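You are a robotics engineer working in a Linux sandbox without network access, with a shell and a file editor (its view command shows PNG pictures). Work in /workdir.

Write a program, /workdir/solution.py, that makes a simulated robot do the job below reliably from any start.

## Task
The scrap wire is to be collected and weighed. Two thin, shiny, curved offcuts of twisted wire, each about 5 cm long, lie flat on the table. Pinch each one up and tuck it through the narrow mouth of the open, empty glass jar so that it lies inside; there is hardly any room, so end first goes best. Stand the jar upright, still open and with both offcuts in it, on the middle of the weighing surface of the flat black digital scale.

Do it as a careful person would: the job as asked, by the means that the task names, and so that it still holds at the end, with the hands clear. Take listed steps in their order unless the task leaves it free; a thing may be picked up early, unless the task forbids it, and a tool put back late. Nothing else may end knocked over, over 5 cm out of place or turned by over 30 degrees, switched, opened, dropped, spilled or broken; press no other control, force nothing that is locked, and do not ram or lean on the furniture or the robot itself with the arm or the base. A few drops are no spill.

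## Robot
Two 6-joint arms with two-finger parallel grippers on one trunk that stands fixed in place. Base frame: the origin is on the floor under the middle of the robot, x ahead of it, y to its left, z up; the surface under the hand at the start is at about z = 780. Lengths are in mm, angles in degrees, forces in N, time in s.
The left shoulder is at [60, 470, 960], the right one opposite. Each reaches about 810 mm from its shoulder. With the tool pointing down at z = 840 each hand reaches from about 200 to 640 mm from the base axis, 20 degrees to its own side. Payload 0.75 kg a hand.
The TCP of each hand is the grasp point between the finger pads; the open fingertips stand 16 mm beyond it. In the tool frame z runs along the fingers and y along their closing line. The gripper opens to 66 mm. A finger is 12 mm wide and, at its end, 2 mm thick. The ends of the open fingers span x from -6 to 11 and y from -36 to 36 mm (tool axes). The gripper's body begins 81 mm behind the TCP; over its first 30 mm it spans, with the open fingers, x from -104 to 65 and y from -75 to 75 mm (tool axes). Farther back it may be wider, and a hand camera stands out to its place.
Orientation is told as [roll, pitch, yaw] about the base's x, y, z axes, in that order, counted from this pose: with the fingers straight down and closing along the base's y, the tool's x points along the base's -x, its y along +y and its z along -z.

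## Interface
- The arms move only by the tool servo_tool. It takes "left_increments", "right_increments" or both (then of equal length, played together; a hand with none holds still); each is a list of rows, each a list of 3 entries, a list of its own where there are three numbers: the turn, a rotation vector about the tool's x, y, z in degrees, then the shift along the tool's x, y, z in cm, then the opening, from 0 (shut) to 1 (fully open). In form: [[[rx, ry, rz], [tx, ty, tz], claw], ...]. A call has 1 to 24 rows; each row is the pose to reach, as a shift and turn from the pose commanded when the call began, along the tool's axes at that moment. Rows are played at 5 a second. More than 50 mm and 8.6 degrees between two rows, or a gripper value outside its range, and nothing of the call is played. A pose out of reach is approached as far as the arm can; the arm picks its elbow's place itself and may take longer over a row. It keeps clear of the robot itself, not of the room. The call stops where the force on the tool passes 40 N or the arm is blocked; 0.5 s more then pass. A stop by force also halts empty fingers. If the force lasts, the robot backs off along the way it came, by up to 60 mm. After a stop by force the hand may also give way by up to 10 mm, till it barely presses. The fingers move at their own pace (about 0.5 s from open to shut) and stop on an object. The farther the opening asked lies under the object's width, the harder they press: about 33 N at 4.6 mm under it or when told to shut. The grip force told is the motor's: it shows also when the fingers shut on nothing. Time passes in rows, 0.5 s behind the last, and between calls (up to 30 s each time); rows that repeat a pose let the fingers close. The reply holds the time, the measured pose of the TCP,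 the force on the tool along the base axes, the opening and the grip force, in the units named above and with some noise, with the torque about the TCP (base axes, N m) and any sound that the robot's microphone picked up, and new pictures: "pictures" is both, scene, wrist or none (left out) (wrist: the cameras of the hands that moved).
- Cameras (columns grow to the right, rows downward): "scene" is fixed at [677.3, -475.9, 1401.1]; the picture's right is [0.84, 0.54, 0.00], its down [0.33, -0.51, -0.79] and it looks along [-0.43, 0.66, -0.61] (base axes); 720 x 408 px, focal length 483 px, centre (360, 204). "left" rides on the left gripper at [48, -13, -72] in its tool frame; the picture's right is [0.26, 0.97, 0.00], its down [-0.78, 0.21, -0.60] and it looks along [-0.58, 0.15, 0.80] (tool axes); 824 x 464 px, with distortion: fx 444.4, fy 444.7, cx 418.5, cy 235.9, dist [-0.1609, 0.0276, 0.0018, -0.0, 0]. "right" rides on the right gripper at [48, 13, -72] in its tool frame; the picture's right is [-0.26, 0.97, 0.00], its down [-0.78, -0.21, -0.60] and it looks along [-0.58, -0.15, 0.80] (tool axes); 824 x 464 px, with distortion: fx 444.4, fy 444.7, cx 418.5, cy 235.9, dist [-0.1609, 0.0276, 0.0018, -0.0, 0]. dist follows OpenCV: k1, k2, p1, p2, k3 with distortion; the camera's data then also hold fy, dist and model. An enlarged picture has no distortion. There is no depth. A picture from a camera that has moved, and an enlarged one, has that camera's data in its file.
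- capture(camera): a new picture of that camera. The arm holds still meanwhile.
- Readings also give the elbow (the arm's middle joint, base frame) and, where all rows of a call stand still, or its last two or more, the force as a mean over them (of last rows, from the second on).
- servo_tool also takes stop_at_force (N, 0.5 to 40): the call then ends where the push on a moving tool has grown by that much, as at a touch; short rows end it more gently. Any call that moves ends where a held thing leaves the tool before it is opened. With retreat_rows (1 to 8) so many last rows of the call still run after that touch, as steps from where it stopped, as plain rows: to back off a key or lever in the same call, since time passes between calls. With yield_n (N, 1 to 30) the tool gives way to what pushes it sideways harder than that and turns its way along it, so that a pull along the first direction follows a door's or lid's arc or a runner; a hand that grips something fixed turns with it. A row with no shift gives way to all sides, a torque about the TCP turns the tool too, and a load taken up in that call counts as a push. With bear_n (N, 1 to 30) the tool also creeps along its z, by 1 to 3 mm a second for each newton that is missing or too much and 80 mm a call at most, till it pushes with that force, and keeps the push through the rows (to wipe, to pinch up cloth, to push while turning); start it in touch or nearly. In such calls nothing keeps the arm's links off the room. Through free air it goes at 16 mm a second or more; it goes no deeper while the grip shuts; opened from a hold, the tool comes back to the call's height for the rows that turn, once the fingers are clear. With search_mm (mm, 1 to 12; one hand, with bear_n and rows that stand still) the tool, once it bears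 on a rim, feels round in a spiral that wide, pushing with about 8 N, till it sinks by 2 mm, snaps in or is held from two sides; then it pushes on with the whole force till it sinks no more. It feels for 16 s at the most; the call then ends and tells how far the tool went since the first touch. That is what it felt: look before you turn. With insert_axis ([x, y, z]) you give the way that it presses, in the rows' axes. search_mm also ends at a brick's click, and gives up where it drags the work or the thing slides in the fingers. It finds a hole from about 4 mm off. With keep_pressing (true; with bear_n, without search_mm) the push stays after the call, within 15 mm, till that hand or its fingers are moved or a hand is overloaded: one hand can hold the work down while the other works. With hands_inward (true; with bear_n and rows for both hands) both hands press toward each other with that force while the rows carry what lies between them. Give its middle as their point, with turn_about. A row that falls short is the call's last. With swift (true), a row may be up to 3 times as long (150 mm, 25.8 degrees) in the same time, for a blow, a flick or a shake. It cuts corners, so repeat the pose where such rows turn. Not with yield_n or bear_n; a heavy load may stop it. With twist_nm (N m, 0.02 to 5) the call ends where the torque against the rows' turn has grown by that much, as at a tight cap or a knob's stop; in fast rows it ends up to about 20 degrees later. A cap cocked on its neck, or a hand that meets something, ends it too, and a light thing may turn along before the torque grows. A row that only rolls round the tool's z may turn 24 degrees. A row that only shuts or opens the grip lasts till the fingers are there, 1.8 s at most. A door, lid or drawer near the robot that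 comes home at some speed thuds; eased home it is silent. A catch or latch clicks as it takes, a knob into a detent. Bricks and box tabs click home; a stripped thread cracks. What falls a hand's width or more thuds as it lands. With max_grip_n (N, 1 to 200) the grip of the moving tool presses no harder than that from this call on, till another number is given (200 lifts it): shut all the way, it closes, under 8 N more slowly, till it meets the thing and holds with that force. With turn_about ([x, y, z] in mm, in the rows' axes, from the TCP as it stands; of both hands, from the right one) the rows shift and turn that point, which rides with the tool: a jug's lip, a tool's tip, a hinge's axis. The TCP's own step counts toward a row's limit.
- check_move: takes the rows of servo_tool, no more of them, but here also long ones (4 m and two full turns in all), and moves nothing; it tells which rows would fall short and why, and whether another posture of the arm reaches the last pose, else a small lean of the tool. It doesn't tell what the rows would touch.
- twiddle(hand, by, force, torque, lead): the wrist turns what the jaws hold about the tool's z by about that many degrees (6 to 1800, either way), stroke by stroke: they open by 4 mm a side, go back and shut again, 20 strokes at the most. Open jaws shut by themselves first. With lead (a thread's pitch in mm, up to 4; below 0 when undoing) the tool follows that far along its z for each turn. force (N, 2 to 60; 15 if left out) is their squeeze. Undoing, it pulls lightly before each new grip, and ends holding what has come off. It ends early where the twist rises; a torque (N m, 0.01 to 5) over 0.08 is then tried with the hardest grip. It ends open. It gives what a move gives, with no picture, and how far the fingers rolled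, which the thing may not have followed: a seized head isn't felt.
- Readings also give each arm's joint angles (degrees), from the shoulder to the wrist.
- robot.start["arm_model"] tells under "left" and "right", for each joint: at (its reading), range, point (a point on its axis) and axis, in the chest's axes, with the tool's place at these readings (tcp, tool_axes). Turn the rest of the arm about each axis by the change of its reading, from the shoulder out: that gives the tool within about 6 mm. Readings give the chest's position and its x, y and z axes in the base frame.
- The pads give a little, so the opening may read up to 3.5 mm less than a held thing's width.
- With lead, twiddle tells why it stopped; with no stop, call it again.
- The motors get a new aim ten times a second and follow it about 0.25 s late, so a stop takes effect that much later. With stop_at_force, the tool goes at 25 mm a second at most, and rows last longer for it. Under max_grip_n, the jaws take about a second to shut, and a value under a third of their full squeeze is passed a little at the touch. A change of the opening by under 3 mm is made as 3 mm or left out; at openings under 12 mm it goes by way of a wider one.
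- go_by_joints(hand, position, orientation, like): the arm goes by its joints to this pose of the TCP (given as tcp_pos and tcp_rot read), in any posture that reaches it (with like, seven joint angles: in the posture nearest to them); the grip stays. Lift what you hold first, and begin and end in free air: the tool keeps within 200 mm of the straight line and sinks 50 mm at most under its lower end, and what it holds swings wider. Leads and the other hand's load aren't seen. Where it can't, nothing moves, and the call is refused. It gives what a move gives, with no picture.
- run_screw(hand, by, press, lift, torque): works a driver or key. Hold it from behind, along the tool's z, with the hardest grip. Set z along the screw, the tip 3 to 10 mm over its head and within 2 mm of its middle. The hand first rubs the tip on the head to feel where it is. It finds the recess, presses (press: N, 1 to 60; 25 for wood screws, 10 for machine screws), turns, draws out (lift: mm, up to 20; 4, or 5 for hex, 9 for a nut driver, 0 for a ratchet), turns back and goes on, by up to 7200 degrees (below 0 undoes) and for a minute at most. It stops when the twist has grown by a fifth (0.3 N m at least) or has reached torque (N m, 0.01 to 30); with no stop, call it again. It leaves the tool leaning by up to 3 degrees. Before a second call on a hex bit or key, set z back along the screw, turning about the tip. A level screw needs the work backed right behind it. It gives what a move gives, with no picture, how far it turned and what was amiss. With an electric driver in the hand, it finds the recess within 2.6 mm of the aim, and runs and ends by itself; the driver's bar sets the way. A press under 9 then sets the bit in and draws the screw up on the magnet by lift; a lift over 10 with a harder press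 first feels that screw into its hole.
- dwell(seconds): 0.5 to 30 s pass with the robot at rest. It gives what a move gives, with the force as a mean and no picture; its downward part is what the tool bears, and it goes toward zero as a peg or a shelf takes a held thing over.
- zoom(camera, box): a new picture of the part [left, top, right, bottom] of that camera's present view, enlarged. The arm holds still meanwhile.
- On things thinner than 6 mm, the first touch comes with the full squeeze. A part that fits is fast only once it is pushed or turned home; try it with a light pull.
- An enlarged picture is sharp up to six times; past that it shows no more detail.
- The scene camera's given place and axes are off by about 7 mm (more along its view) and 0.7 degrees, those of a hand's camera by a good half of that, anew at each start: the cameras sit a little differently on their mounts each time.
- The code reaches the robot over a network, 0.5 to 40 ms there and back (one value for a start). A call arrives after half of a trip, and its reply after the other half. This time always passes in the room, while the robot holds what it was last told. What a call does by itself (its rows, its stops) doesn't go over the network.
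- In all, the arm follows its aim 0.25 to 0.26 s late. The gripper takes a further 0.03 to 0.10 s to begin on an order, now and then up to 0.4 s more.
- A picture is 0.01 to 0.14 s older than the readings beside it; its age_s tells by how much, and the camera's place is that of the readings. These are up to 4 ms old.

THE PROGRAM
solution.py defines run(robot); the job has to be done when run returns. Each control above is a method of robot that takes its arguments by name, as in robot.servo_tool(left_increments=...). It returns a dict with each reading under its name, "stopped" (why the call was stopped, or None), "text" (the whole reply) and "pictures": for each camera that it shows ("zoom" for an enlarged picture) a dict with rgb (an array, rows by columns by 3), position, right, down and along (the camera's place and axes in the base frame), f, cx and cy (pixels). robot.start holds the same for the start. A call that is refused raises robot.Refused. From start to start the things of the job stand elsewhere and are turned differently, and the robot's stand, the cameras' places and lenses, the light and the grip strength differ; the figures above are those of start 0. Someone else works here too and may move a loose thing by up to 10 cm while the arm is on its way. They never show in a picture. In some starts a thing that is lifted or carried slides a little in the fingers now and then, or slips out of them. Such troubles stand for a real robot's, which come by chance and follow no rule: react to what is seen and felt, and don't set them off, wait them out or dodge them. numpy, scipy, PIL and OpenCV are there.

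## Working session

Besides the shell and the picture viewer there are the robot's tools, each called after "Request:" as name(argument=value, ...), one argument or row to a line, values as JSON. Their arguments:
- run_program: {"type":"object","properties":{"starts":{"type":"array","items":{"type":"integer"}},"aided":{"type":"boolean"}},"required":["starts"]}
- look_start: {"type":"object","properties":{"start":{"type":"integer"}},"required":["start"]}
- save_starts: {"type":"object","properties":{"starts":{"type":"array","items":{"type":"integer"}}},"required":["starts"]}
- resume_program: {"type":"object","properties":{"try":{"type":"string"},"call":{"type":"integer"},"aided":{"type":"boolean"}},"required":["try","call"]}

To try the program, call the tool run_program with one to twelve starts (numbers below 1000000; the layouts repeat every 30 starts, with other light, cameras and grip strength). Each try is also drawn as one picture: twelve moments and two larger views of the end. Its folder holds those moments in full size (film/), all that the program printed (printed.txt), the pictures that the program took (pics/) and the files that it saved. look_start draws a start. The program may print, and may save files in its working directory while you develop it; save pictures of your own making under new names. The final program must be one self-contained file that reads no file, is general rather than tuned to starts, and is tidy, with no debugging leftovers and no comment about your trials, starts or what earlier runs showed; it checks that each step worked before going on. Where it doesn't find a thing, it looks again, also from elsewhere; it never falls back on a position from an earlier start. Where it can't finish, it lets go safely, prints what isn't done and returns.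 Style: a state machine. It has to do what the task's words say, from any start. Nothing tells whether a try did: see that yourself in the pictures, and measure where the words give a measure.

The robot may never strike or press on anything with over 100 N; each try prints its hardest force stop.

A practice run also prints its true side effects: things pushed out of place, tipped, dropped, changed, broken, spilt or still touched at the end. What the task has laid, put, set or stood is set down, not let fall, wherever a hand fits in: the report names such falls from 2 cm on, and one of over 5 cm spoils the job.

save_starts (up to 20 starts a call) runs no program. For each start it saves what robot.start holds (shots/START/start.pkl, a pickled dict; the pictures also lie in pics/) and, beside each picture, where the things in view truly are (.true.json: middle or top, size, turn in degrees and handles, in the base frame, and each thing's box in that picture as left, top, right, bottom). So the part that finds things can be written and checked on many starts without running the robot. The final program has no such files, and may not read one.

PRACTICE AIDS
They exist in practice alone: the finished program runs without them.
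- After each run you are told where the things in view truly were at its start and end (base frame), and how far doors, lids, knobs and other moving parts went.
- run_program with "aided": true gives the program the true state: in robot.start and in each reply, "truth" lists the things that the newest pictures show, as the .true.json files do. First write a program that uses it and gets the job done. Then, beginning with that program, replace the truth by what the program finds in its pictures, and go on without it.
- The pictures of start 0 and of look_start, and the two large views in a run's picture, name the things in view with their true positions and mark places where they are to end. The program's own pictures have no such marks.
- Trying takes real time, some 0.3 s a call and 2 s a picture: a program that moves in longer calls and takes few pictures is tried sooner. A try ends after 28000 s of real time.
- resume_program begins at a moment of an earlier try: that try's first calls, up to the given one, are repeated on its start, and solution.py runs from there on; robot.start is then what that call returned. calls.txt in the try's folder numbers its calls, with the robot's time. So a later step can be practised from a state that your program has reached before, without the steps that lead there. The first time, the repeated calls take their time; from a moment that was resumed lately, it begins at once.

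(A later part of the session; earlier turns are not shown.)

```bash
cd /workdir && cat src/d_view.py src/e_find.py
```

```text
# ---------------------------------------------------------------- pictures

class View:
    """A hand camera's picture, with the arm's posture when it was taken."""

    def __init__(self, arm, picture):
        self.arm, self.q, self.gap = arm, arm.q.copy(), arm.gap
        self.picture = picture
        self.rgb = picture["rgb"]
        place, axes = arm.read_pose(self.q)
        told = np.array([picture["right"], picture["down"], picture["along"]]).T
        self.mount_place = axes.T @ (picture["position"] - place)
        self.mount_axes = axes.T @ Rotation.from_matrix(told).as_matrix()

    def foreseen(self, q, gap):
        """The same camera in another posture, to tell what it would have in view."""
        view = copy.copy(self)
        view.q, view.gap = q, gap
        return view

    def camera(self):
        """True place and axes of the camera."""
        place, axes = self.arm.pose(self.q)
        return (place + axes @ (self.mount_place + self.arm.error[6:9]),
                axes @ self.mount_axes @ rotation(self.arm.error[9:12]))

    def _slopes(self, points):
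        """Directions to points, as right and down per unit along the view."""
        place, axes = self.camera()
        local = ((points - place) @ axes).astype(np.float32)
        return np.clip(local[..., :2] / np.maximum(local[..., 2:], 1e-3), -8, 8)

    def pixels(self, points):
        """The pixels of a raster of points, and which of these are in plain view."""
        slopes = self._slopes(points)
        x, y = np.moveaxis(slopes, -1, 0)
        k1, k2, p1, p2, k3 = np.float32(self.picture.get("dist", np.zeros(5)))
        r2 = x * x + y * y
        swell = 1 + r2 * (k1 + r2 * (k2 + r2 * k3))
        f = self.picture["f"]
        u = f * (x * swell + 2 * p1 * x * y + p2 * (r2 + 2 * x * x)) + self.picture["cx"]
        v = (self.picture.get("fy", f) * (y * swell + 2 * p2 * x * y + p1 * (r2 + 2 * y * y))
             + self.picture["cy"])
        height, width = self.rgb.shape[:2]
        inside = (r2 < 2.2) & (u > 1) & (u < width - 2) & (v > 1) & (v < height - 2)
        hidden = cv2.remap(self._fingers(), 300 * slopes + 450, None, cv2.INTER_NEAREST)
        return np.where(inside[..., None], np.dstack([u, v]), -9).astype(np.float32), inside & (hidden == 0)

    def sample(self, points):
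        """The colours at a raster of points, and which of these are in plain view."""
        pixels, seen = self.pixels(points)
        return cv2.remap(self.rgb, pixels, None, cv2.INTER_LINEAR).astype(np.float32), seen

    def _fingers(self):
        """Mask of the fingers over the directions of view, with a small margin."""
        place, axes = self.arm.pose(self.q)
        mask = np.zeros((900, 900), np.uint8)
        for sense in (-1, 1):
            corners = (FINGER + [0, self.gap / 2, 0]) * [1, sense, 1]
            outline = np.int32(300 * self._slopes(place + corners @ axes.T) + 450)
            for first in range(0, len(outline) - 4, 4):
                cv2.fillConvexPoly(mask, cv2.convexHull(outline[first:first + 8]), 1)
        return cv2.dilate(mask, np.ones((11, 11), np.uint8))


class Grid:
    """A level raster: rows run along x, columns along y."""

    def __init__(self, low, high, cell):
        self.low, self.cell = np.array(low[:2], float), cell
        self.shape = tuple(np.ceil((np.array(high[:2]) - self.low) / cell).astype(int))

    @classmethod
    def around(cls, point, reach, cell):
        return cls(point[:2] - reach, point[:2] + reach, cell)

    def place(self, index):
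        return self.low + self.cell * np.asarray(index, float)

    def points(self, z):
        flat = self.place(np.moveaxis(np.indices(self.shape), 0, -1))
        return np.dstack([flat, np.full(self.shape, z)])


def blur(image, sigma):
    return cv2.GaussianBlur(np.asarray(image, np.float32), (0, 0), sigma)


def shrink(mask, cells):
    return cv2.erode(mask.astype(np.uint8), np.ones((2 * cells + 1,) * 2, np.uint8)) > 0


def is_wood(image):
    red, green, blue = np.moveaxis(blur(image, 1.2), -1, 0)
    return (red > 1.2 * green) & (red > 1.3 * blue) & (red > 25)


# ------------------------------------------------------------- calibration

def grain(view):
    """Marks in the table's grain: their rough places, rays and descriptors."""
    grid = Grid((200, -350), (640, 420), 1.0)
    image, seen = view.sample(grid.points(TABLE))
    wood = shrink(is_wood(image) & seen, 2)
    shade = np.log(image.sum(2) + 20)
    detail = (blur(shade, 0.6) - blur(shade * wood, 8) / (blur(wood, 8) + 1e-4)) * wood
    sift = cv2.SIFT_create(1200, contrastThreshold=0.015, edgeThreshold=20)
    marks, codes = sift.detectAndCompute(np.clip(128 + 700 * detail, 0, 255).astype(np.uint8),
                                         shrink(wood, 2).astype(np.uint8))
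    if len(marks) < 20:
        return None
    places = grid.place([mark.pt[::-1] for mark in marks]) - 0.25 * grid.cell
    eye, axes = view.camera()
    rays = (np.c_[places, np.full(len(places), TABLE)] - eye) @ axes
    return places.astype(np.float32), rays / rays[:, 2:], codes / length(codes)[:, None]


def shared_rays(one, other):
    """Rays of the marks that two views have in common."""
    likeness = one[2] @ other[2].T
    for axis in (0, 1):
        likeness[np.abs(one[0][:, None, axis] - other[0][None, :, axis]) > 130] = 0
    second, best = np.partition(likeness, -2, axis=1)[:, -2:].T
    i = np.flatnonzero(1 - best < 0.64 * (1 - second))
    j = likeness.argmax(1)[i]
    if len(i) >= 15:
        fits = cv2.findHomography(one[0][i], other[0][j], cv2.RANSAC, 1.2)[1]
        if fits is not None and fits.sum() >= 15:
            keep = np.flatnonzero(fits)
            keep = keep[::len(keep) // 40 + 1]
            return one[1][i[keep]], other[1][j[keep]]
    return None


def calibrate(arms, views):
    """Fit the arms' errors so that all views agree on the table's grain.

    Returns the remaining disagreement, about in pixels, and the views that took part.
    """
    marks = [grain(view) for view in views]
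    pairs = [(i, j, *rays) for i, j in itertools.combinations(range(len(views)), 2)
             if marks[i] and marks[j] and (rays := shared_rays(marks[i], marks[j]))]
    if not pairs:
        return np.inf, []
    owners = np.concatenate([np.tile([i, j], (len(a), 1)) for i, j, a, _ in pairs]).T
    rays = np.stack([np.vstack([pair[k] for pair in pairs]) for k in (2, 3)])

    def misfit(errors):
        for arm, error in zip(arms, errors.reshape(len(arms), -1)):
            arm.error = error
        eyes, axes = (np.array(part)[owners] for part in zip(*(view.camera() for view in views)))
        ways = apply(axes, rays)
        depth = (TABLE - eyes[..., 2]) / ways[..., 2]
        hits = eyes[..., :2] + ways[..., :2] * depth[..., None]
        return ((hits[0] - hits[1]) * (600 / depth.sum(0))[:, None]).ravel()

    spread = np.tile(Arm.ERROR_SPREAD, len(arms))
    errors = np.concatenate([arm.error for arm in arms])
    for outlier in (30, 20, 10, 5, 2, 1, 1, 1):
        miss = misfit(errors)
        slope = np.stack([(misfit(errors + nudge) - miss) / 1e-4
                          for nudge in 1e-4 * np.eye(len(errors))], 1)
        doubt = 1 + np.repeat(length(miss.reshape(-1, 2)) / outlier, 2)**2
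        weighted = slope.T * (min(4, 6000 / len(miss)) / doubt)
        errors = errors - np.linalg.solve(weighted @ slope + np.diag(spread**-2.0),
                                          weighted @ miss + errors / spread**2)
    return np.median(np.abs(misfit(errors))), [views[i] for i in np.unique(owners)]


# ---------------------------------------------------------- finding things

@dataclass
class Found:
    """A thing's place, which way its own x axis points, and how well it fits."""
    place: np.ndarray
    heading: float
    score: float

    def world(self, local):
        return self.place + np.asarray(local, float) @ turn(2, self.heading).T

    def local(self, points):
        return (points - self.place) @ turn(2, self.heading)


def evidence(views, grid, z, measure):
    """A measure of the pictures at height z, averaged with sharper views counting more."""
    total, weight = np.zeros(grid.shape, np.float32), np.zeros(grid.shape, np.float32)
    points = grid.points(z)
    for view in views:
        image, seen = view.sample(points)
        if seen.any():
            eye = view.camera()[0]
            share = shrink(seen, 2) * (eye[2] - z) / length(points - eye)**3 * 1e5
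            image[~seen] = np.median(image[seen], axis=0)
            total += share * measure(image, grid.cell)
            weight += share
    return total / (weight + 0.02)


def search(field, grid, z, pattern, reach, headings, count=1):
    """The best separate places of a pattern in a field."""
    cells = int(reach / grid.cell)
    offsets = Grid(-cells * grid.cell * np.ones(2), (cells + 0.5) * grid.cell * np.ones(2),
                   grid.cell).points(0.0)
    best, which = np.full(grid.shape, -9, np.float32), np.zeros(grid.shape)
    for heading in headings:
        on, off = (np.float32(part) for part in pattern(offsets @ turn(2, heading)))
        score = cv2.filter2D(field, -1, on / on.sum() - off / off.sum(),
                             borderType=cv2.BORDER_CONSTANT)
        which[score > best] = heading
        best = np.maximum(best, score)
    found = []
    for _ in range(count):
        i, j = np.unravel_index(best.argmax(), best.shape)
        found.append(Found(at_height(grid.place((i, j)), z), which[i, j], float(best[i, j])))
        cv2.circle(best, (int(j), int(i)), int(20 / grid.cell), -9, -1)
    return found


def wire_curve(along):
    """Points of an offcut in its own frame, from one end (-1) to the other (1)."""
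    along = np.asarray(along, float)
    return np.stack([WIRE_HALF * along, WIRE_BOW * (0.5 - along**2), 0 * along], -1)


WIRE = wire_curve(np.linspace(-1, 1, 13))


def wire_pattern(local):
    """The wire itself, against its flanks and where its ends would go on."""
    along = local[..., 0] / WIRE_HALF
    aside = (np.abs(local[..., 1] - wire_curve(along)[..., 1])
             / np.hypot(1, 2 * WIRE_BOW * along / WIRE_HALF))
    on = np.clip(1.8 - aside, 0, 1) * (np.abs(along) < 1)
    flanks = (aside > 3.2) & (aside < 6) & (np.abs(along) < 1)
    beyond = (aside < 2.5) & (np.abs(along) > 1.1) & (np.abs(along) < 1.3)
    return on, flanks + 3.0 * beyond


def sparkle(image, cell):
    """How far each spot stands out from the surface around it, from 0 to 1."""
    ground = cv2.medianBlur(image.astype(np.uint8), int(4.5 / cell) * 2 + 1)
    odd = blur(np.abs(np.log((image + 25) / (ground + 25.0))).mean(2), 0.7 / cell)
    stands_out = odd**2 / (odd**2 + (0.03 + 1.5 * blur(np.minimum(odd, 0.1), 6 / cell))**2)
    crack = blur(image[..., 0], 0.7 / cell) < 0.45 * blur(image[..., 0], 10 / cell)
    return stands_out * shrink(~crack, int(2.5 / cell))


def find_wires(views, grid, count, z=WIRE_Z):
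    """The likeliest offcuts that lie flat within a grid, best first."""
    field = evidence(views, grid, z, sparkle)
    wires = []
    for rough in search(field, grid, z, wire_pattern, 36, range(0, 360, 8), count):
        near = Grid.around(rough.place, 42, 0.5)
        field = evidence(views, near, z, sparkle)
        wires += search(field, near, z, wire_pattern, 36, rough.heading + np.arange(-8, 9, 2))
    return sorted(wires, key=lambda wire: -wire.score)


def glitter(image, cell):
    """How strongly each spot's brightness ripples in every direction, from 0 to 1."""
    shade = blur(np.log(image.mean(2) + 25), 0.25 / cell)
    along_x, along_y = np.gradient(shade, cell)
    xx, yy, xy = (blur(part, 0.9 / cell) for part in (along_x**2, along_y**2, along_x * along_y))
    ripple = (xx + yy) / 2 - np.hypot((xx - yy) / 2, xy)
    return ripple**2 / (ripple**2 + 0.04**4)


def wires_in_jar(views, jar):
    """The two likeliest offcuts on the jar's floor, the second not counting the first's marks."""
    grid = Grid.around(jar.place, 36, 0.4)
    z = jar.place[2] + 6
    points = grid.points(z)
    field = evidence(views, grid, z, glitter) * (length((points - jar.place)[..., :2]) < JAR_RADIUS - 2)
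    wires = []
    for _ in range(2):
        wires += search(field, grid, z, wire_pattern, 36, range(0, 360, 4))
        trace = wires[-1].world(wire_curve(np.linspace(-1.05, 1.05, 60)))
        field[length(points[:, :, None] - trace).min(2) < 3] = 0
    return wires


def find_held(view, held):
    """Where a pinched offcut's points lie in the tool frame, given where they are expected."""
    nearest = length(held - TIP).argmin()
    ahead = held[min(nearest + 1, len(held) - 1)] - held[max(nearest - 1, 0)]
    normal = np.cross(held[0] - held[6], held[-1] - held[6])
    ahead, normal, across = ahead / length(ahead), normal / length(normal), np.array([0.0, 1.0, 0.0])
    skew, droop, twist, slip, aside = (part[:, None] for part in choices(
        range(-30, 31, 3), [0], [0], range(-6, 7, 2), (-1.2, 0, 1.2)))
    spin = rotation(droop * across) @ rotation(twist * ahead) @ rotation(skew * normal)
    guesses = placed(held - held[nearest] + (slip * ahead)[:, None], held[nearest] + aside * across, spin)
    pixels, seen = view.pixels(placed(guesses, *view.arm.pose(view.q)))
    middles = (pixels[:, 1:] + pixels[:, :-1]) / 2
    field = blur(glitter(view.rgb.astype(np.float32), 0.25), 5)
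    shown = length(np.diff(pixels, axis=1)) / 4 * (seen[:, 1:] & seen[:, :-1])
    fit = (shown * (cv2.remap(field, middles, None, cv2.INTER_LINEAR) - 0.45)).sum(1)
    doubt = np.log1p((skew / 15)**2 + (droop / 12)**2 + (twist / 15)**2 + (slip / 3)**2)[:, 0]
    return guesses[np.argmax(fit - 1.2 * doubt)]


def gold(image, cell):
    red, green, blue = np.moveaxis(blur(image, 0.4 / cell), -1, 0)
    return np.clip(5 * (green - blue - 0.9 * np.abs(red - green)) / (green + 30), 0, 1)


def ring_pattern(local):
    aside = np.abs(length(local) - RING_RADIUS)
    return np.clip(2.2 - aside, 0, 1), (aside > 4) & (aside < 7)


def lid_pattern(local):
    radius = length(local)
    return radius < LID_RADIUS - 1, (radius > LID_RADIUS + 2) & (radius < LID_RADIUS + 8)


def ring_in_view(views, feet):
    """The share of a jar's ring that the views would show, for each place of its foot."""
    ring = RING_HEIGHT * UP + RING_RADIUS * unit(np.arange(0, 360, 10))
    return np.any([view.pixels(np.reshape(feet, (-1, 1, 3)) + ring)[1] for view in views], 0).mean(1)


def find_jar(views, grid, floor=TABLE):
    """The upright jar, told by its gold ring; its place is the middle of its foot."""
    z = floor + RING_HEIGHT
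    jar, = search(evidence(views, grid, z, gold), grid, floor, ring_pattern, 33, [0])
    near = Grid.around(jar.place, 40, 0.4)
    jar, = search(evidence(views, near, z, gold), near, floor, ring_pattern, 33, [0])
    jar.score /= max(ring_in_view(views, jar.place)[0], 0.6)
    return jar


def find_lid(views, grid):
    field = evidence(views, grid, TABLE + LID_HEIGHT, gold)
    return search(field, grid, TABLE, lid_pattern, 36, [0])[0]


def box_distance(local, half, corner=0.0):
    """Distance outside a rectangle with rounded corners; below zero inside it."""
    over = np.abs(local[..., :2]) - half + corner
    return length(np.maximum(over, 0)) + np.minimum(over.max(-1), 0) - corner


def find_scale(views, grid):
    """The scale's top; its x axis points away from the display."""
    z = TABLE + SCALE_HEIGHT

    def plate(area):
        return np.clip(1 - 2 * evidence(views, area, z, lambda image, _: is_wood(image)), 0, 1)

    def pattern(inner, outer):
        def bands(local):
            out = box_distance(local, SCALE_HALF, 20)
            return (out < 0) & (out > -inner), (out > 0) & (out < outer)
        return bands

    dark = evidence(views, grid, z, lambda image, _: ~is_wood(image))
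    scale, = search(dark * plate(grid), grid, z, pattern(90, 20), 165, range(0, 180, 4))
    near = Grid.around(scale.place, 160, 1.0)
    scale, = search(plate(near), near, z, pattern(8, 8), 150,
                    scale.heading + np.arange(-4, 4.1, 0.5))
    light = evidence(views, near, z, lambda image, _: image.mean(2))
    local = scale.local(near.points(z))
    ends = [light[box_distance(local - [sense * DISPLAY_AT, 0, 0], DISPLAY_HALF) < 0].mean()
            for sense in (1, -1)]
    scale.heading = float(wrap(scale.heading + 180 * np.argmax(ends)))
    return scale
```

```bash
cd /workdir && cat dev/logging_.py dev/hook.py dev/t2.py dev/off.py lg.sh dev/sv.py dev/held.py; ls runs; ls runs/$(ls runs | tail -1)
```

```text
import pickle, time
_LOG=[];_OUT=open('log.txt','w')
def dbg(*a):
    print(*[np.round(x,1) if isinstance(x,(np.ndarray,float)) else x for x in a],file=_OUT,flush=True)
np.set_printoptions(suppress=True,linewidth=250)
_look=Arm.look
def _look2(self):
    v=_look(self);_LOG.append(dict(side=self.side,q=v.q,gap=v.gap,picture=v.picture,error=self.error.copy(),tag=_TAG[0]));dbg('  look',len(_LOG)-1,self.side,_TAG[0]);return v
Arm.look=_look2
_TAG=['']
_pl=Arm._play
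def _pl2(self,commands,**o):
    try:_pl(self,commands,**o)
    except Blocked as e:
        dbg('  BLOCKED',e,'|',self.text[:400].replace('\n',' '));raise
    finally:dbg('   ',self.side[0],len(commands),'tcp',self.pose()[0],'q',self.q,'lead',self.command-self.q,'gap',self.gap,'F',self.force.round())
Arm._play=_pl2
def dump(robot,**extra):
    st=dict(robot.start)
    pickle.dump(dict(start=st,views=_LOG,**extra),open('log.pkl','wb'))
import traceback
def _zoom(robot,p,name,r=60):
    P=robot.start['pictures']['scene'];d=p-np.array(P['position']);z=d@P['along']
    u=P['cx']+P['f']*(d@P['right'])/z;v=P['cy']+P['f']*(d@P['down'])/z
    u=np.clip(u,r*1.5,719-r*1.5);v=np.clip(v,r,407-r)
    im=robot.zoom(camera='scene',box=[int(u-1.5*r),int(v-r),int(u+1.5*r),int(v+r)])['pictures']['zoom']['rgb']
    cv2.imwrite(f'z_{len(_LOG):03d}_{name}.png',im[:,:,::-1])
_SEQ=[]
def _snap(job):
    b=job.bench
    return None if b is None else {k:[dict(vars(x)) for x in v] if k=='wires' else dict(vars(v)) for k,v in vars(b).items() if k in('jar','lid','scale','wires')}
_JOB=[]
def _wrap(name):
    f=getattr(Job,name)
    def g(self):
        _TAG[0]=name;_SEQ.append(name);dbg('==',name,'inside',self.inside);n=len(_LOG)
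        try:
            r=f(self)
        finally:
            for e in _LOG[n:]:e.setdefault('B',_snap(self));e.setdefault('held',self.held)
        if name=='choose' and r is State.APPROACH_WIRE:dbg('  pinch',self.grip.arm.side,self.grip.along,self.grip.cost)
        if name=='survey' and self.bench:dbg('  bench',[(x.place,round(x.score,2)) for x in [self.bench.jar,self.bench.lid,self.bench.scale]+self.bench.wires])
        return r
    setattr(Job,name,g)
for _s in State:
    if hasattr(Job,_s.name.lower()):_wrap(_s.name.lower())
def _logged(name):
    f=globals()[name]
    def g(*a,**k):
        r=f(*a,**k);dbg('  ',name,[(x.place.round(1).tolist(),round(float(x.heading)),round(x.score,2)) for x in (r if isinstance(r,list) else [r])] if name!='calibrate' else (round(r[0],2),len(r[1])));return r
    globals()[name]=g
for _n in('find_jar','find_wires','wires_in_jar','find_scale','calibrate'):_logged(_n)
def run(robot):
    job=Job(robot)
    try:job.run()
    except Exception:dbg(traceback.format_exc());raise
    finally:
        print(' '.join(s[:4] for s in _SEQ));dump(robot,errors=[a.error for a in job.arms],B=_snap(job))
exec(open('/workdir/dev/off.py').read())
import time
A,V,D=load('010_start2')
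for a in A.values():a.error=a.error*0
def desc(arm,place,axes):
    z=axes[:,2];lean=np.degrees(np.arccos(-z[2]));h=bearing(z);roll=bearing((tool_axes(h,lean).T@axes)[:,0])
    return f"sw{wrap(h-arm.heading_to(place)):4.0f} L{lean:3.0f} R{roll:5.0f} room{arm.room(arm.joints(place,axes)):3.0f}"
def bench(s):
    T=truth(s);F=lambda n,z,dh=0:Found(at_height(T[n]['centre'],z),T[n]['yaw']+dh,1)
    y=T['twisted brass offcut']['yaw']
    W=[F('twisted copper offcut',WIRE_Z),F('twisted brass offcut',WIRE_Z,180)]
    sc=F('bead scale',798);sc.heading=0
    return Bench(F('empty bead jar',TABLE),F('lid of the empty bead jar',TABLE),sc,W)
if __name__=='__main__':
  for s in range(30):
    B=bench(s);o=[]
    for w in B.wires:
        p=plan_pinch(A.values(),w,B)
        if not p: o.append('NONE');continue
        k=plan_tuck(p.arm,p.held(),B);pl,ax=p.pose(w);p.arm.gap=1.5
        q=plan_sighting(p.arm,B.jar.place+k.offset,k.axes,B.jar)
        vis=ring_in_view([p.arm.lens.foreseen(q,1.5)],B.jar.place)[0]
        o.append(f'{p.arm.side[0]} c{p.cost:3.1f} {desc(p.arm,pl,ax)} v{vis:.1f} d{length(p.arm.pose(q)[0]-B.jar.place-k.offset):.0f}')
    print(s,' | '.join(o))
import os,sys,types,pickle,glob
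sys.path.insert(0,'/workdir')
from mont import mont
for f in sorted(glob.glob('/workdir/src/*.py')): exec(compile(open(f).read(),f,'exec'))
View.from_above=lambda self,g,z:self.sample(g.points(z))
np.set_printoptions(suppress=True,linewidth=220)
def load(run):
    D=pickle.load(open(f'/workdir/runs/{run}/log.pkl','rb'));rb=types.SimpleNamespace(start=D['start'])
    rb.start['pictures']=pickle.load(open('/workdir/shots/0/start.pkl','rb'))['pictures'] if 'pictures' not in rb.start else rb.start['pictures']
    A={s:Arm(rb,s) for s in('left','right')};V=[]
    for e in D['views']:
        a=A[e['side']];a.q=e['q'];a.gap=e['gap'];v=View(a,e['picture']);v.tag=e['tag'];v.e=e;V.append(v)
    for a,er in zip(A.values(),D['errors']):a.error=er
    return A,V,D
def bgr(x): return np.ascontiguousarray(np.clip(x,0,255).astype(np.uint8)[:,:,::-1])
def save(im,n='v.png'): cv2.imwrite('/workdir/'+n,im)
import json,warnings
warnings.simplefilter('ignore')
def truth(s):
    T={}
    for c in ['scene','left','right']:
        for t in json.load(open(f'/workdir/shots/{s%30}/pics/000_{c}.true.json'))['things']:T.setdefault(t['name'],t)
    return T
def fused(V,g,z):
    S=[v.from_above(g,z) for v in V];a=np.array([np.where(s[...,None],im,np.nan) for im,s in S]);return np.nan_to_num(np.nanmedian(a,0))
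S7=[1,2,5,7,9,11,17,28]
def proj(v,P):
    pl,ax=v.camera();p=v.picture;K=np.array([[p['f'],0,p['cx']],[0,p.get('fy',p['f']),p['cy']],[0,0,1.]])
    return cv2.projectPoints(((np.asarray(P,float).reshape(-1,3)-pl)@ax),np.zeros(3),np.zeros(3),K,np.array(p.get('dist',np.zeros(5)),float))[0][:,0]
def dots(im,v,P,c=(0,255,0),r=1):
    for u in proj(v,P):
        if np.abs(u).max()<3000:cv2.circle(im,tuple(int(round(x)) for x in u),r,c,-1)
    return im
def circ(c,r,n=24): return c+r*unit(np.arange(n)*360/n)
#!/bin/bash
# lg.sh run [full]
f=/workdir/runs/$1/log.txt
if [ -n "$2" ]; then sed -n '/== survey/,$p' $f | cut -c1-200; else sed -n '/== survey/,$p' $f | grep -v '^    [lr] ' | grep -v '  bench' | cut -c1-200; fi
# sv.py run:idx,idx ...   shows views with overlays
exec(open('/workdir/dev/off.py').read())
ims=[];L=[]
for a in sys.argv[1:]:
    r,ii=a.split(':');A,V,D=load(r)
    for i in map(int,ii.split(',')):
        v=V[i];im=bgr(v.rgb);B=v.e.get('B')
        if B:
            jar=B['jar']['place'];dots(im,v,circ(jar+78*UP,24.25),(255,0,0))
            if v.e.get('held') is not None and v.gap<8:dots(im,v,placed(v.e['held'],*v.arm.pose(v.q)))
            elif v.tag=='approach_wire':
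                for w in B['wires']:dots(im,v,Found(**w).world(WIRE))
        ims.append(im);L.append(f'{r} {i} {v.tag} {v.gap}')
save(mont(ims,3,0.75,L))
exec(open('/workdir/dev/off.py').read())
import time
ims=[];L=[]
for r in sorted(sum([glob.glob('/workdir/runs/'+a) for a in sys.argv[1:]],[])):
    r=r.split('/')[-1];A,V,D=load(r);prev=''
    for i,v in enumerate(V):
        if 0.7<v.gap<8 and v.e.get('held') is not None and (v.tag=='pinch' or (v.tag=='tuck')):
            h=v.e['held'];t=time.time();f=find_held(v,h);t=time.time()-t
            im=bgr(v.rgb);dots(im,v,placed(h,*v.arm.pose(v.q)));dots(im,v,placed(f,*v.arm.pose(v.q)),(255,255,0),2)
            ims.append(im[:260,270:550]);L.append(f'{r[-2:]} {i} {v.tag[0]} {v.gap} d{length(f-h).max():.0f}')
print(t)
save(mont(ims,8,0.85,L))
003_start0
004_start1
005_start2
005_start5
006_start3
007_start1
007_start11
007_start17
007_start2
007_start28
007_start5
007_start7
007_start9
008_start0
009_start0
009_start1
010_start2
010_start3
010_start5
010_start6
010_start8
010_start9
011_start33
011_start36
011_start37
011_start39
011_start42
011_start45
011_start51
011_start57
calls.txt
film
film.png
log.pkl
log.txt
pics
printed.txt
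solution.py
```

```bash
cd /workdir && for r in 011_start51 011_start57; do echo $r; ./lg.sh $r 1 | awk '/== approach_wire/{p=1} /== aim/{p=0} p' | head -60 | cut -c1-170; done
```

```text
011_start51
== approach_wire inside 0
    r 19 tcp [400.2 -78.3 806.2] q [36.5 38.3 90.6 47.9 48.2 79.7] lead [ 0.  -0.3  0.1  0.1 -0.5  0.2] gap 34.0 F [4. 2. 5.]
  look 14 right approach_wire
   find_wires [([388.6, -64.2, 781.5], 316, 0.68)]
== pinch inside 0
    r 2 tcp [402.4 -74.8 802.8] q [36.8 39.  90.  48.1 47.5 79.5] lead [ 0.3 -0.4 -0.7  0.3 -0.4 -0. ] gap 18.0 F [-11.  -9.   5.]
    r 5 tcp [402.2 -75.4 794.7] q [36.7 39.9 90.4 49.3 46.5 78. ] lead [ 0.3  0.5  0.1  0.3 -0.6 -0.2] gap 18.7 F [-1. -5. 14.]
    r 1 tcp [402.4 -75.1 794.9] q [36.7 39.9 90.3 49.4 46.5 77.8] lead [ 0.1 -1.2 -0.5 -0.2 -0.1  0.4] gap 18.0 F [-5. -3.  1.]
    r 4 tcp [402.5 -75.1 795. ] q [36.7 39.9 90.2 49.2 46.6 78.1] lead [ 0.1 -1.2 -0.4 -0.  -0.1  0.1] gap 1.6 F [-1. -3.  1.]
    r 4 tcp [399.9 -76.4 812.6] q [36.8 37.6 90.3 47.2 48.6 81. ] lead [-0.  -2.5 -0.5 -0.5  0.5  0.5] gap 1.6 F [ 9.  8. -9.]
  look 15 right pinch
== approach_wire inside 1
    l 49 tcp [500.4  11.1 811.7] q [ 42.4  50.9  60.1  15.   44.9 143.2] lead [-0.1  1.   0.2  0.4 -0.4 -0.2] gap 34.0 F [ 2. -3.  6.]
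  look 42 left approach_wire
   find_wires [([512.3, -1.0, 781.5], 120, 0.78)]
== pinch inside 1
    l 2 tcp [500.1  11.4 802.5] q [ 42.3  51.8  60.1  15.3  44.2 142.8] lead [-0.1  0.7  0.6  0.3 -0.8 -0.1] gap 18.0 F [ 1. -1.  6.]
    l 5 tcp [501.6  10.5 796.5] q [ 42.3  52.5  60.3  15.6  42.9 142.4] lead [-0.1  1.4  0.6  0.3 -1.  -0.1] gap 18.4 F [ 2. -1. 14.]
    l 1 tcp [501.6  10.6 796.5] q [ 42.3  52.5  60.2  15.7  43.  142.2] lead [ 0.  -0.2 -0.2 -0.  -0.2 -0.1] gap 18.2 F [-4.  4.  2.]
    l 4 tcp [502.8   9.5 799.8] q [ 42.3  52.3  60.   15.6  43.  142.4] lead [ 0.  -0.   0.1  0.1 -0.2 -0.3] gap 0.0 F [-4.  4.  2.]
    l 4 tcp [500.7  12.4 812.2] q [ 42.3  50.6  60.6  15.1  44.5 142.5] lead [ 0.1 -1.7 -0.3 -0.3  0.7  0.3] gap 0.0 F [ 20. -17.  -7.]
== approach_wire inside 1
    l 19 tcp [499.6  11.2 809.1] q [ 42.3  50.9  60.8  15.5  44.  142.6] lead [-0.1  1.  -0.2 -0.1  0.1  0.2] gap 34.0 F [ 3. -4.  6.]
  look 43 left approach_wire
   find_wires [([514.2, 0.7, 781.5], 122, 0.77)]
== pinch inside 1
    l 2 tcp [502.4  13.8 801.7] q [ 42.3  51.5  61.   14.3  43.  144.4] lead [ 0.1  0.8  0.1 -0.4 -0.1  0.7] gap 18.0 F [ 2. -1.  5.]
    l 5 tcp [503.7  13.7 796.3] q [ 42.3  52.1  61.1  14.   42.1 144.7] lead [ 0.   1.6  0.1 -0.1 -0.6  0.3] gap 18.5 F [-11.  11.  14.]
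    l 1 tcp [504.   13.4 796.6] q [ 42.3  52.1  60.9  14.1  42.1 144.5] lead [ 0.  -0.2 -0.1 -0.1 -0.1  0.1] gap 18.0 F [ 8. -8. -2.]
    l 4 tcp [504.5  13.1 798.4] q [ 42.3  52.   61.   14.1  42.  144.5] lead [ 0.  -0.1 -0.2 -0.2 -0.   0.1] gap 0.0 F [-2.  0. -0.]
    l 4 tcp [503.2  14.8 810.8] q [ 42.3  51.   60.   13.4  45.1 145.9] lead [ 0.  -2.2 -0.1 -0.  -0.3 -0.2] gap 0.0 F [-1.  0. -9.]
== approach_wire inside 1
    l 18 tcp [502.7  13.5 810.4] q [ 42.2  50.9  60.4  14.3  44.4 145.5] lead [ 0.1  0.9  0.5 -0.1 -0.7  0.2] gap 34.0 F [ 1. -1.  6.]
  look 44 left approach_wire
   find_wires [([517.8, 0.7, 781.5], 124, 0.76)]
== pinch inside 1
    l 2 tcp [507.2  14.7 802.9] q [ 42.3  51.9  60.   12.7  43.3 147.9] lead [ 0.2  0.9 -0.6 -0.4 -0.3  0.4] gap 18.0 F [-18.  16.   4.]
    l 2 tcp [507.4  14.6 803. ] q [ 42.3  51.9  59.9  12.7  43.4 147.9] lead [ 0.2  0.8 -0.5 -0.4 -0.3  0.7] gap 18.0 F [-17.  15.   3.]
    l 2 tcp [506.9  15.1 801.1] q [ 42.3  52.   60.1  12.4  43.3 148.6] lead [ 0.2  0.8  0.1 -0.1 -0.2  0. ] gap 18.0 F [ 4. -4.  4.]
    l 2 tcp [506.   14.  801.1] q [ 42.4  52.1  60.   12.9  43.3 148.6] lead [ 0.2 -1.5  0.1  0.  -0.2 -0.2] gap 18.0 F [ 8. -5. -5.]
    l 5 tcp [507.3  13.  796.4] q [ 42.4  52.6  60.   12.7  42.2 148.4] lead [ 0.1  1.5  0.2  0.2 -0.7 -0.3] gap 18.4 F [-4.  5. 14.]
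    l 1 tcp [508.2  12.5 797.7] q [ 42.4  52.7  59.7  12.8  42.4 148.4] lead [ 0.  -0.2  0.1 -0.  -0.3  0.1] gap 18.0 F [-12.  12.   1.]
    l 4 tcp [508.4  12.1 798. ] q [ 42.4  52.6  59.7  12.7  42.3 148.5] lead [ 0.  -0.2  0.1  0.  -0.1 -0. ] gap 0.0 F [-2.  2.  1.]
    l 4 tcp [506.2  15.4 808.6] q [ 42.4  51.4  59.7  12.2  44.6 148.8] lead [ 0.1 -2.1  0.  -0.2  0.3  0.2] gap 0.0 F [ 13. -11.  -8.]
== approach_wire inside 1
    l 18 tcp [506.1  12.4 807.8] q [ 42.5  51.7  59.2  12.6  44.4 148.9] lead [ 0.   0.5  0.8  0.3 -0.7 -0.3] gap 34.0 F [ 3. -1.  5.]
  look 45 left approach_wire
   find_wires [([522.7, -0.1, 781.5], 124, 0.77)]
== pinch inside 1
    l 2 tcp [509.4   9.  802.9] q [ 42.5  53.1  57.6  12.5  44.3 148.9] lead [-0.1  0.6 -0.1  0.3 -0.3 -0.6] gap 18.0 F [-20.  18.   4.]
    l 2 tcp [509.2   8.9 803. ] q [ 42.5  53.1  57.6  12.6  44.3 148.8] lead [-0.1 -1.6  0.6  0.4 -0.3 -0.5] gap 18.0 F [ 9. -9. -5.]
    l 2 tcp [509.2   8.9 803.2] q [ 42.5  53.1  57.6  12.6  44.4 148.8] lead [-0.1 -1.6  0.6  0.4 -0.3 -0.5] gap 18.0 F [ 8. -7. -5.]
    l 2 tcp [509.1   8.9 803.4] q [ 42.5  53.1  57.6  12.6  44.4 148.7] lead [-0.1 -1.6  0.6  0.3 -0.3 -0.4] gap 18.0 F [ 8. -8. -5.]
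    l 5 tcp [510.    8.5 796.6] q [ 42.4  53.8  57.7  13.1  43.4 148. ] lead [ 0.   1.3  0.7  0.1 -0.8 -0. ] gap 18.4 F [-3.  3. 13.]
    l 1 tcp [510.    8.7 796.7] q [ 42.4  53.8  57.7  13.2  43.5 147.8] lead [ 0.  -0.2 -0.2 -0.2 -0.2  0.2] gap 18.2 F [-5.  6.  3.]
    l 4 tcp [510.4   7.5 798.8] q [ 42.4  53.6  57.8  13.3  43.2 147.9] lead [ 0.  -0.  -0.3 -0.2  0.1  0.1] gap 0.0 F [-4.  4.  2.]
    l 4 tcp [510.1  10.1 812.7] q [ 42.4  52.1  57.6  12.3  45.3 148.7] lead [-0.  -1.9 -0.1 -0.2  0.6  0.1] gap 0.0 F [ 19. -16.  -8.]
== approach_wire inside 1
    l 18 tcp [507.9  10.9 807.3] q [ 42.4  52.3  58.4  13.   44.6 148.2] lead [-0.1  0.9 -0.3 -0.2  0.2  0.2] gap 34.0 F [ 4. -4.  5.]
  look 46 left approach_wire
011_start57
== approach_wire inside 0
    r 19 tcp [ 376.4 -475.2 1096.8] q [  0.4 -10.4  94.3  -0.3  89.9   0.2] lead [-0.5 -1.8 -0.4  0.1  0.4 -0.5] gap 65.9 F [ 9.  1. -0.]
    l 25 tcp [354.   63.3 808.3] q [ 51.1  28.8 104.3  14.9  23.8 154.4] lead [-0.  -0.1  0.1 -0.2 -0.1  0. ] gap 34.0 F [ 2. -4.  6.]
  look 14 left approach_wire
   find_wires [([368.3, 48.9, 781.5], 138, 0.78)]
== pinch inside 0
    l 2 tcp [354.1  64.2 804.1] q [ 51.   29.3 104.4  14.9  23.4 154.7] lead [-0.   0.  -0.   0.2 -0.4 -0.2] gap 18.1 F [2. 0. 5.]
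    l 5 tcp [355.2  63.5 795.3] q [ 51.   30.5 104.5  16.1  21.7 153.1] lead [ 0.   0.7 -0.2  0.4 -0.6 -0.4] gap 18.2 F [-3.  4. 18.]
    l 1 tcp [355.1  63.5 795.3] q [ 51.1  30.5 104.5  15.6  21.7 153.5] lead [-0.2 -1.1 -0.3  0.2 -0.1 -0.3] gap 18.3 F [-2.  2.  3.]
    l 4 tcp [355.6  63.3 795.8] q [ 51.   30.5 104.4  15.8  21.8 153.1] lead [-0.2 -1.  -0.3 -0.  -0.1  0. ] gap 1.5 F [-6.  5.  0.]
    l 4 tcp [354.6  64.9 813.7] q [ 50.9  28.2 104.   14.   25.2 155.7] lead [-0.1 -2.5 -0.9 -0.4  0.3  0.4] gap 1.5 F [ -0.   0. -10.]
  look 15 left pinch
== approach_wire inside 1
    l 19 tcp [ 385.1  463.8 1097.2] q [ -0.1 -10.3  94.6   0.1  90.   -0.4] lead [-0.1 -2.   0.5 -0.2  0.1 -0.2] gap 65.9 F [14. -1.  5.]
    r 25 tcp [ 519.4 -180.2  808.1] q [ 41.1  52.6  58.  -23.2  74.7 -55. ] lead [ 0.  -0.  -0.5 -0.4 -0.1  0.2] gap 34.0 F [2. 2. 5.]
  look 20 right approach_wire
   find_wires [([531.5, -190.0, 781.5], 104, 0.74)]
== pinch inside 1
    r 2 tcp [ 520.9 -182.4  800.9] q [ 40.8  54.2  56.4 -23.   75.8 -53.4] lead [-0.1 -0.1 -1.3 -0.1  0.6  0.2] gap 18.1 F [-18. -14.   2.]
    r 2 tcp [ 522.1 -179.8  802. ] q [ 40.9  54.6  55.2 -22.9  76.3 -53.5] lead [ 0.2 -0.5 -0.4 -0.3  0.   0.3] gap 18.1 F [-16. -16.   3.]
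    r 5 tcp [ 522.6 -179.   796.1] q [ 41.2  55.1  55.7 -23.8  75.2 -52.9] lead [-0.   0.4  0.1  0.3 -0.8  0.4] gap 18.8 F [ 4.  5. 16.]
    r 1 tcp [ 522.7 -179.1  796.6] q [ 41.1  55.1  55.5 -23.7  75.4 -53. ] lead [-0.  -1.  -0.5 -0.3 -0.1  0. ] gap 18.1 F [-10.  -7.   2.]
    r 4 tcp [ 523.3 -178.7  798.3] q [ 41.2  55.   55.5 -23.8  75.5 -53.1] lead [-0.1 -0.9 -0.4 -0.2 -0.2  0.1] gap 0.0 F [-8. -7.  3.]
    r 4 tcp [ 520.6 -182.5  808.8] q [ 40.9  53.7  55.9 -23.3  77.  -54.3] lead [-0.2 -2.7 -0.8  0.3  0.8 -0.3] gap 0.0 F [17. 15. -8.]
== approach_wire inside 1
    r 18 tcp [ 522.  -181.2  807.6] q [ 40.8  53.8  55.9 -23.1  76.4 -53.5] lead [-0.1 -0.2 -0.4 -0.2  0.  -0. ] gap 34.0 F [2. 2. 6.]
  look 21 right approach_wire
   find_wires [([533.7, -187.8, 781.5], 106, 0.75)]
== pinch inside 1
    r 2 tcp [ 523.4 -178.4  801.3] q [ 41.   54.2  56.2 -23.3  74.9 -55.5] lead [ 0.2 -0.2 -0.4 -0.4  0.1  0. ] gap 18.1 F [-2. -1.  4.]
    r 5 tcp [ 523.7 -178.9  795.8] q [ 41.2  55.   56.1 -24.1  74.6 -55. ] lead [ 0.   0.4 -0.1  0.3 -1.1  0.8] gap 19.2 F [-3.  0. 16.]
    r 1 tcp [ 524.5 -177.8  798.1] q [ 41.2  54.8  56.  -24.2  74.5 -54.9] lead [-0.1 -0.8 -0.6 -0.1  0.1 -0. ] gap 18.1 F [-15. -12.   2.]
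    r 4 tcp [ 525.  -177.6  798. ] q [ 41.2  54.8  56.  -24.2  74.4 -54.9] lead [-0.1 -0.8 -0.6 -0.1  0.3 -0. ] gap 0.0 F [-1.  1.  3.]
    r 4 tcp [ 522.3 -180.   808.4] q [ 41.   53.9  55.5 -23.3  76.6 -55.6] lead [-0.2 -3.  -0.9  0.1  0.4 -0.3] gap 0.0 F [ 2.  2. -9.]
== approach_wire inside 1
    r 18 tcp [ 525.5 -180.3  807.9] q [ 40.7  53.9  55.4 -23.1  75.9 -55.7] lead [ 0.2 -0.5  0.2 -0.4 -0.4  0.5] gap 34.0 F [2. 3. 6.]
  look 22 right approach_wire
   find_wires [([536.7, -188.2, 781.5], 108, 0.76)]
== pinch inside 1
    r 2 tcp [ 527.7 -178.3  804.6] q [ 40.9  54.   56.1 -23.9  74.2 -56.6] lead [ 0.2 -2.2  0.4 -0.1 -0.5 -0.4] gap 18.1 F [11.  9. -2.]
    r 5 tcp [ 527.5 -177.9  796.1] q [ 41.   54.6  56.6 -24.4  73.1 -56.1] lead [ 0.   0.4  0.1  0.4 -0.9  0.3] gap 18.8 F [ 8. 10. 17.]
    r 1 tcp [ 530.  -177.7  798.7] q [ 40.9  54.5  56.2 -24.5  73.1 -56.4] lead [ 0.1 -0.9 -0.3 -0.1  0.   0.3] gap 18.1 F [-16. -13.   1.]
    r 4 tcp [ 531.  -176.9  800.4] q [ 40.9  54.6  55.8 -24.5  73.2 -56.4] lead [ 0.1 -0.9  0.1 -0.1 -0.1  0.4] gap 0.0 F [-10.  -8.   2.]
    r 4 tcp [ 525.2 -179.9  808.9] q [ 40.9  53.5  56.2 -23.7  75.3 -57.5] lead [ 0.1 -3.  -0.   0.   0.4 -0.2] gap 0.0 F [20. 16. -7.]
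== approach_wire inside 1
    r 18 tcp [ 526.3 -178.1  807.9] q [ 40.9  53.2  56.9 -23.8  73.9 -57.2] lead [ 0.  -0.1 -0.6 -0.2  0.3  0.3] gap 34.0 F [3. 3. 6.]
  look 23 right approach_wire
   find_wires [([536.5, -188.3, 781.5], 108, 0.76)]
== pinch inside 1
    r 2 tcp [ 525.1 -178.7  803.4] q [ 40.9  53.5  57.1 -23.7  73.7 -56.6] lead [ 0.   0.1 -0.8 -0.2  0.4  0.1] gap 18.1 F [3. 3. 5.]
    r 5 tcp [ 527.2 -177.9  796. ] q [ 40.9  54.7  56.3 -24.   73.3 -56.5] lead [ 0.   0.2  0.  -0.2 -1.2  0.7] gap 19.2 F [-2.  2. 14.]
    r 1 tcp [ 526.7 -177.9  796.2] q [ 41.   54.7  56.4 -24.   73.4 -56.6] lead [-0.1 -1.  -0.8 -0.2 -0.1  0.2] gap 18.6 F [-0.  1.  3.]
    r 4 tcp [ 526.3 -178.1  795.5] q [ 41.1  54.5  57.  -24.4  72.9 -56.3] lead [-0.2 -0.8 -1.3  0.2  0.4 -0.2] gap 1.8 F [5. 6. 2.]
    r 4 tcp [ 524.6 -180.2  809.4] q [ 40.9  53.3  56.4 -23.7  75.3 -57.6] lead [-0.3 -2.9 -0.9  0.1  0.4 -0.1] gap 1.8 F [ 1.  0. -9.]
  look 24 right pinch
```

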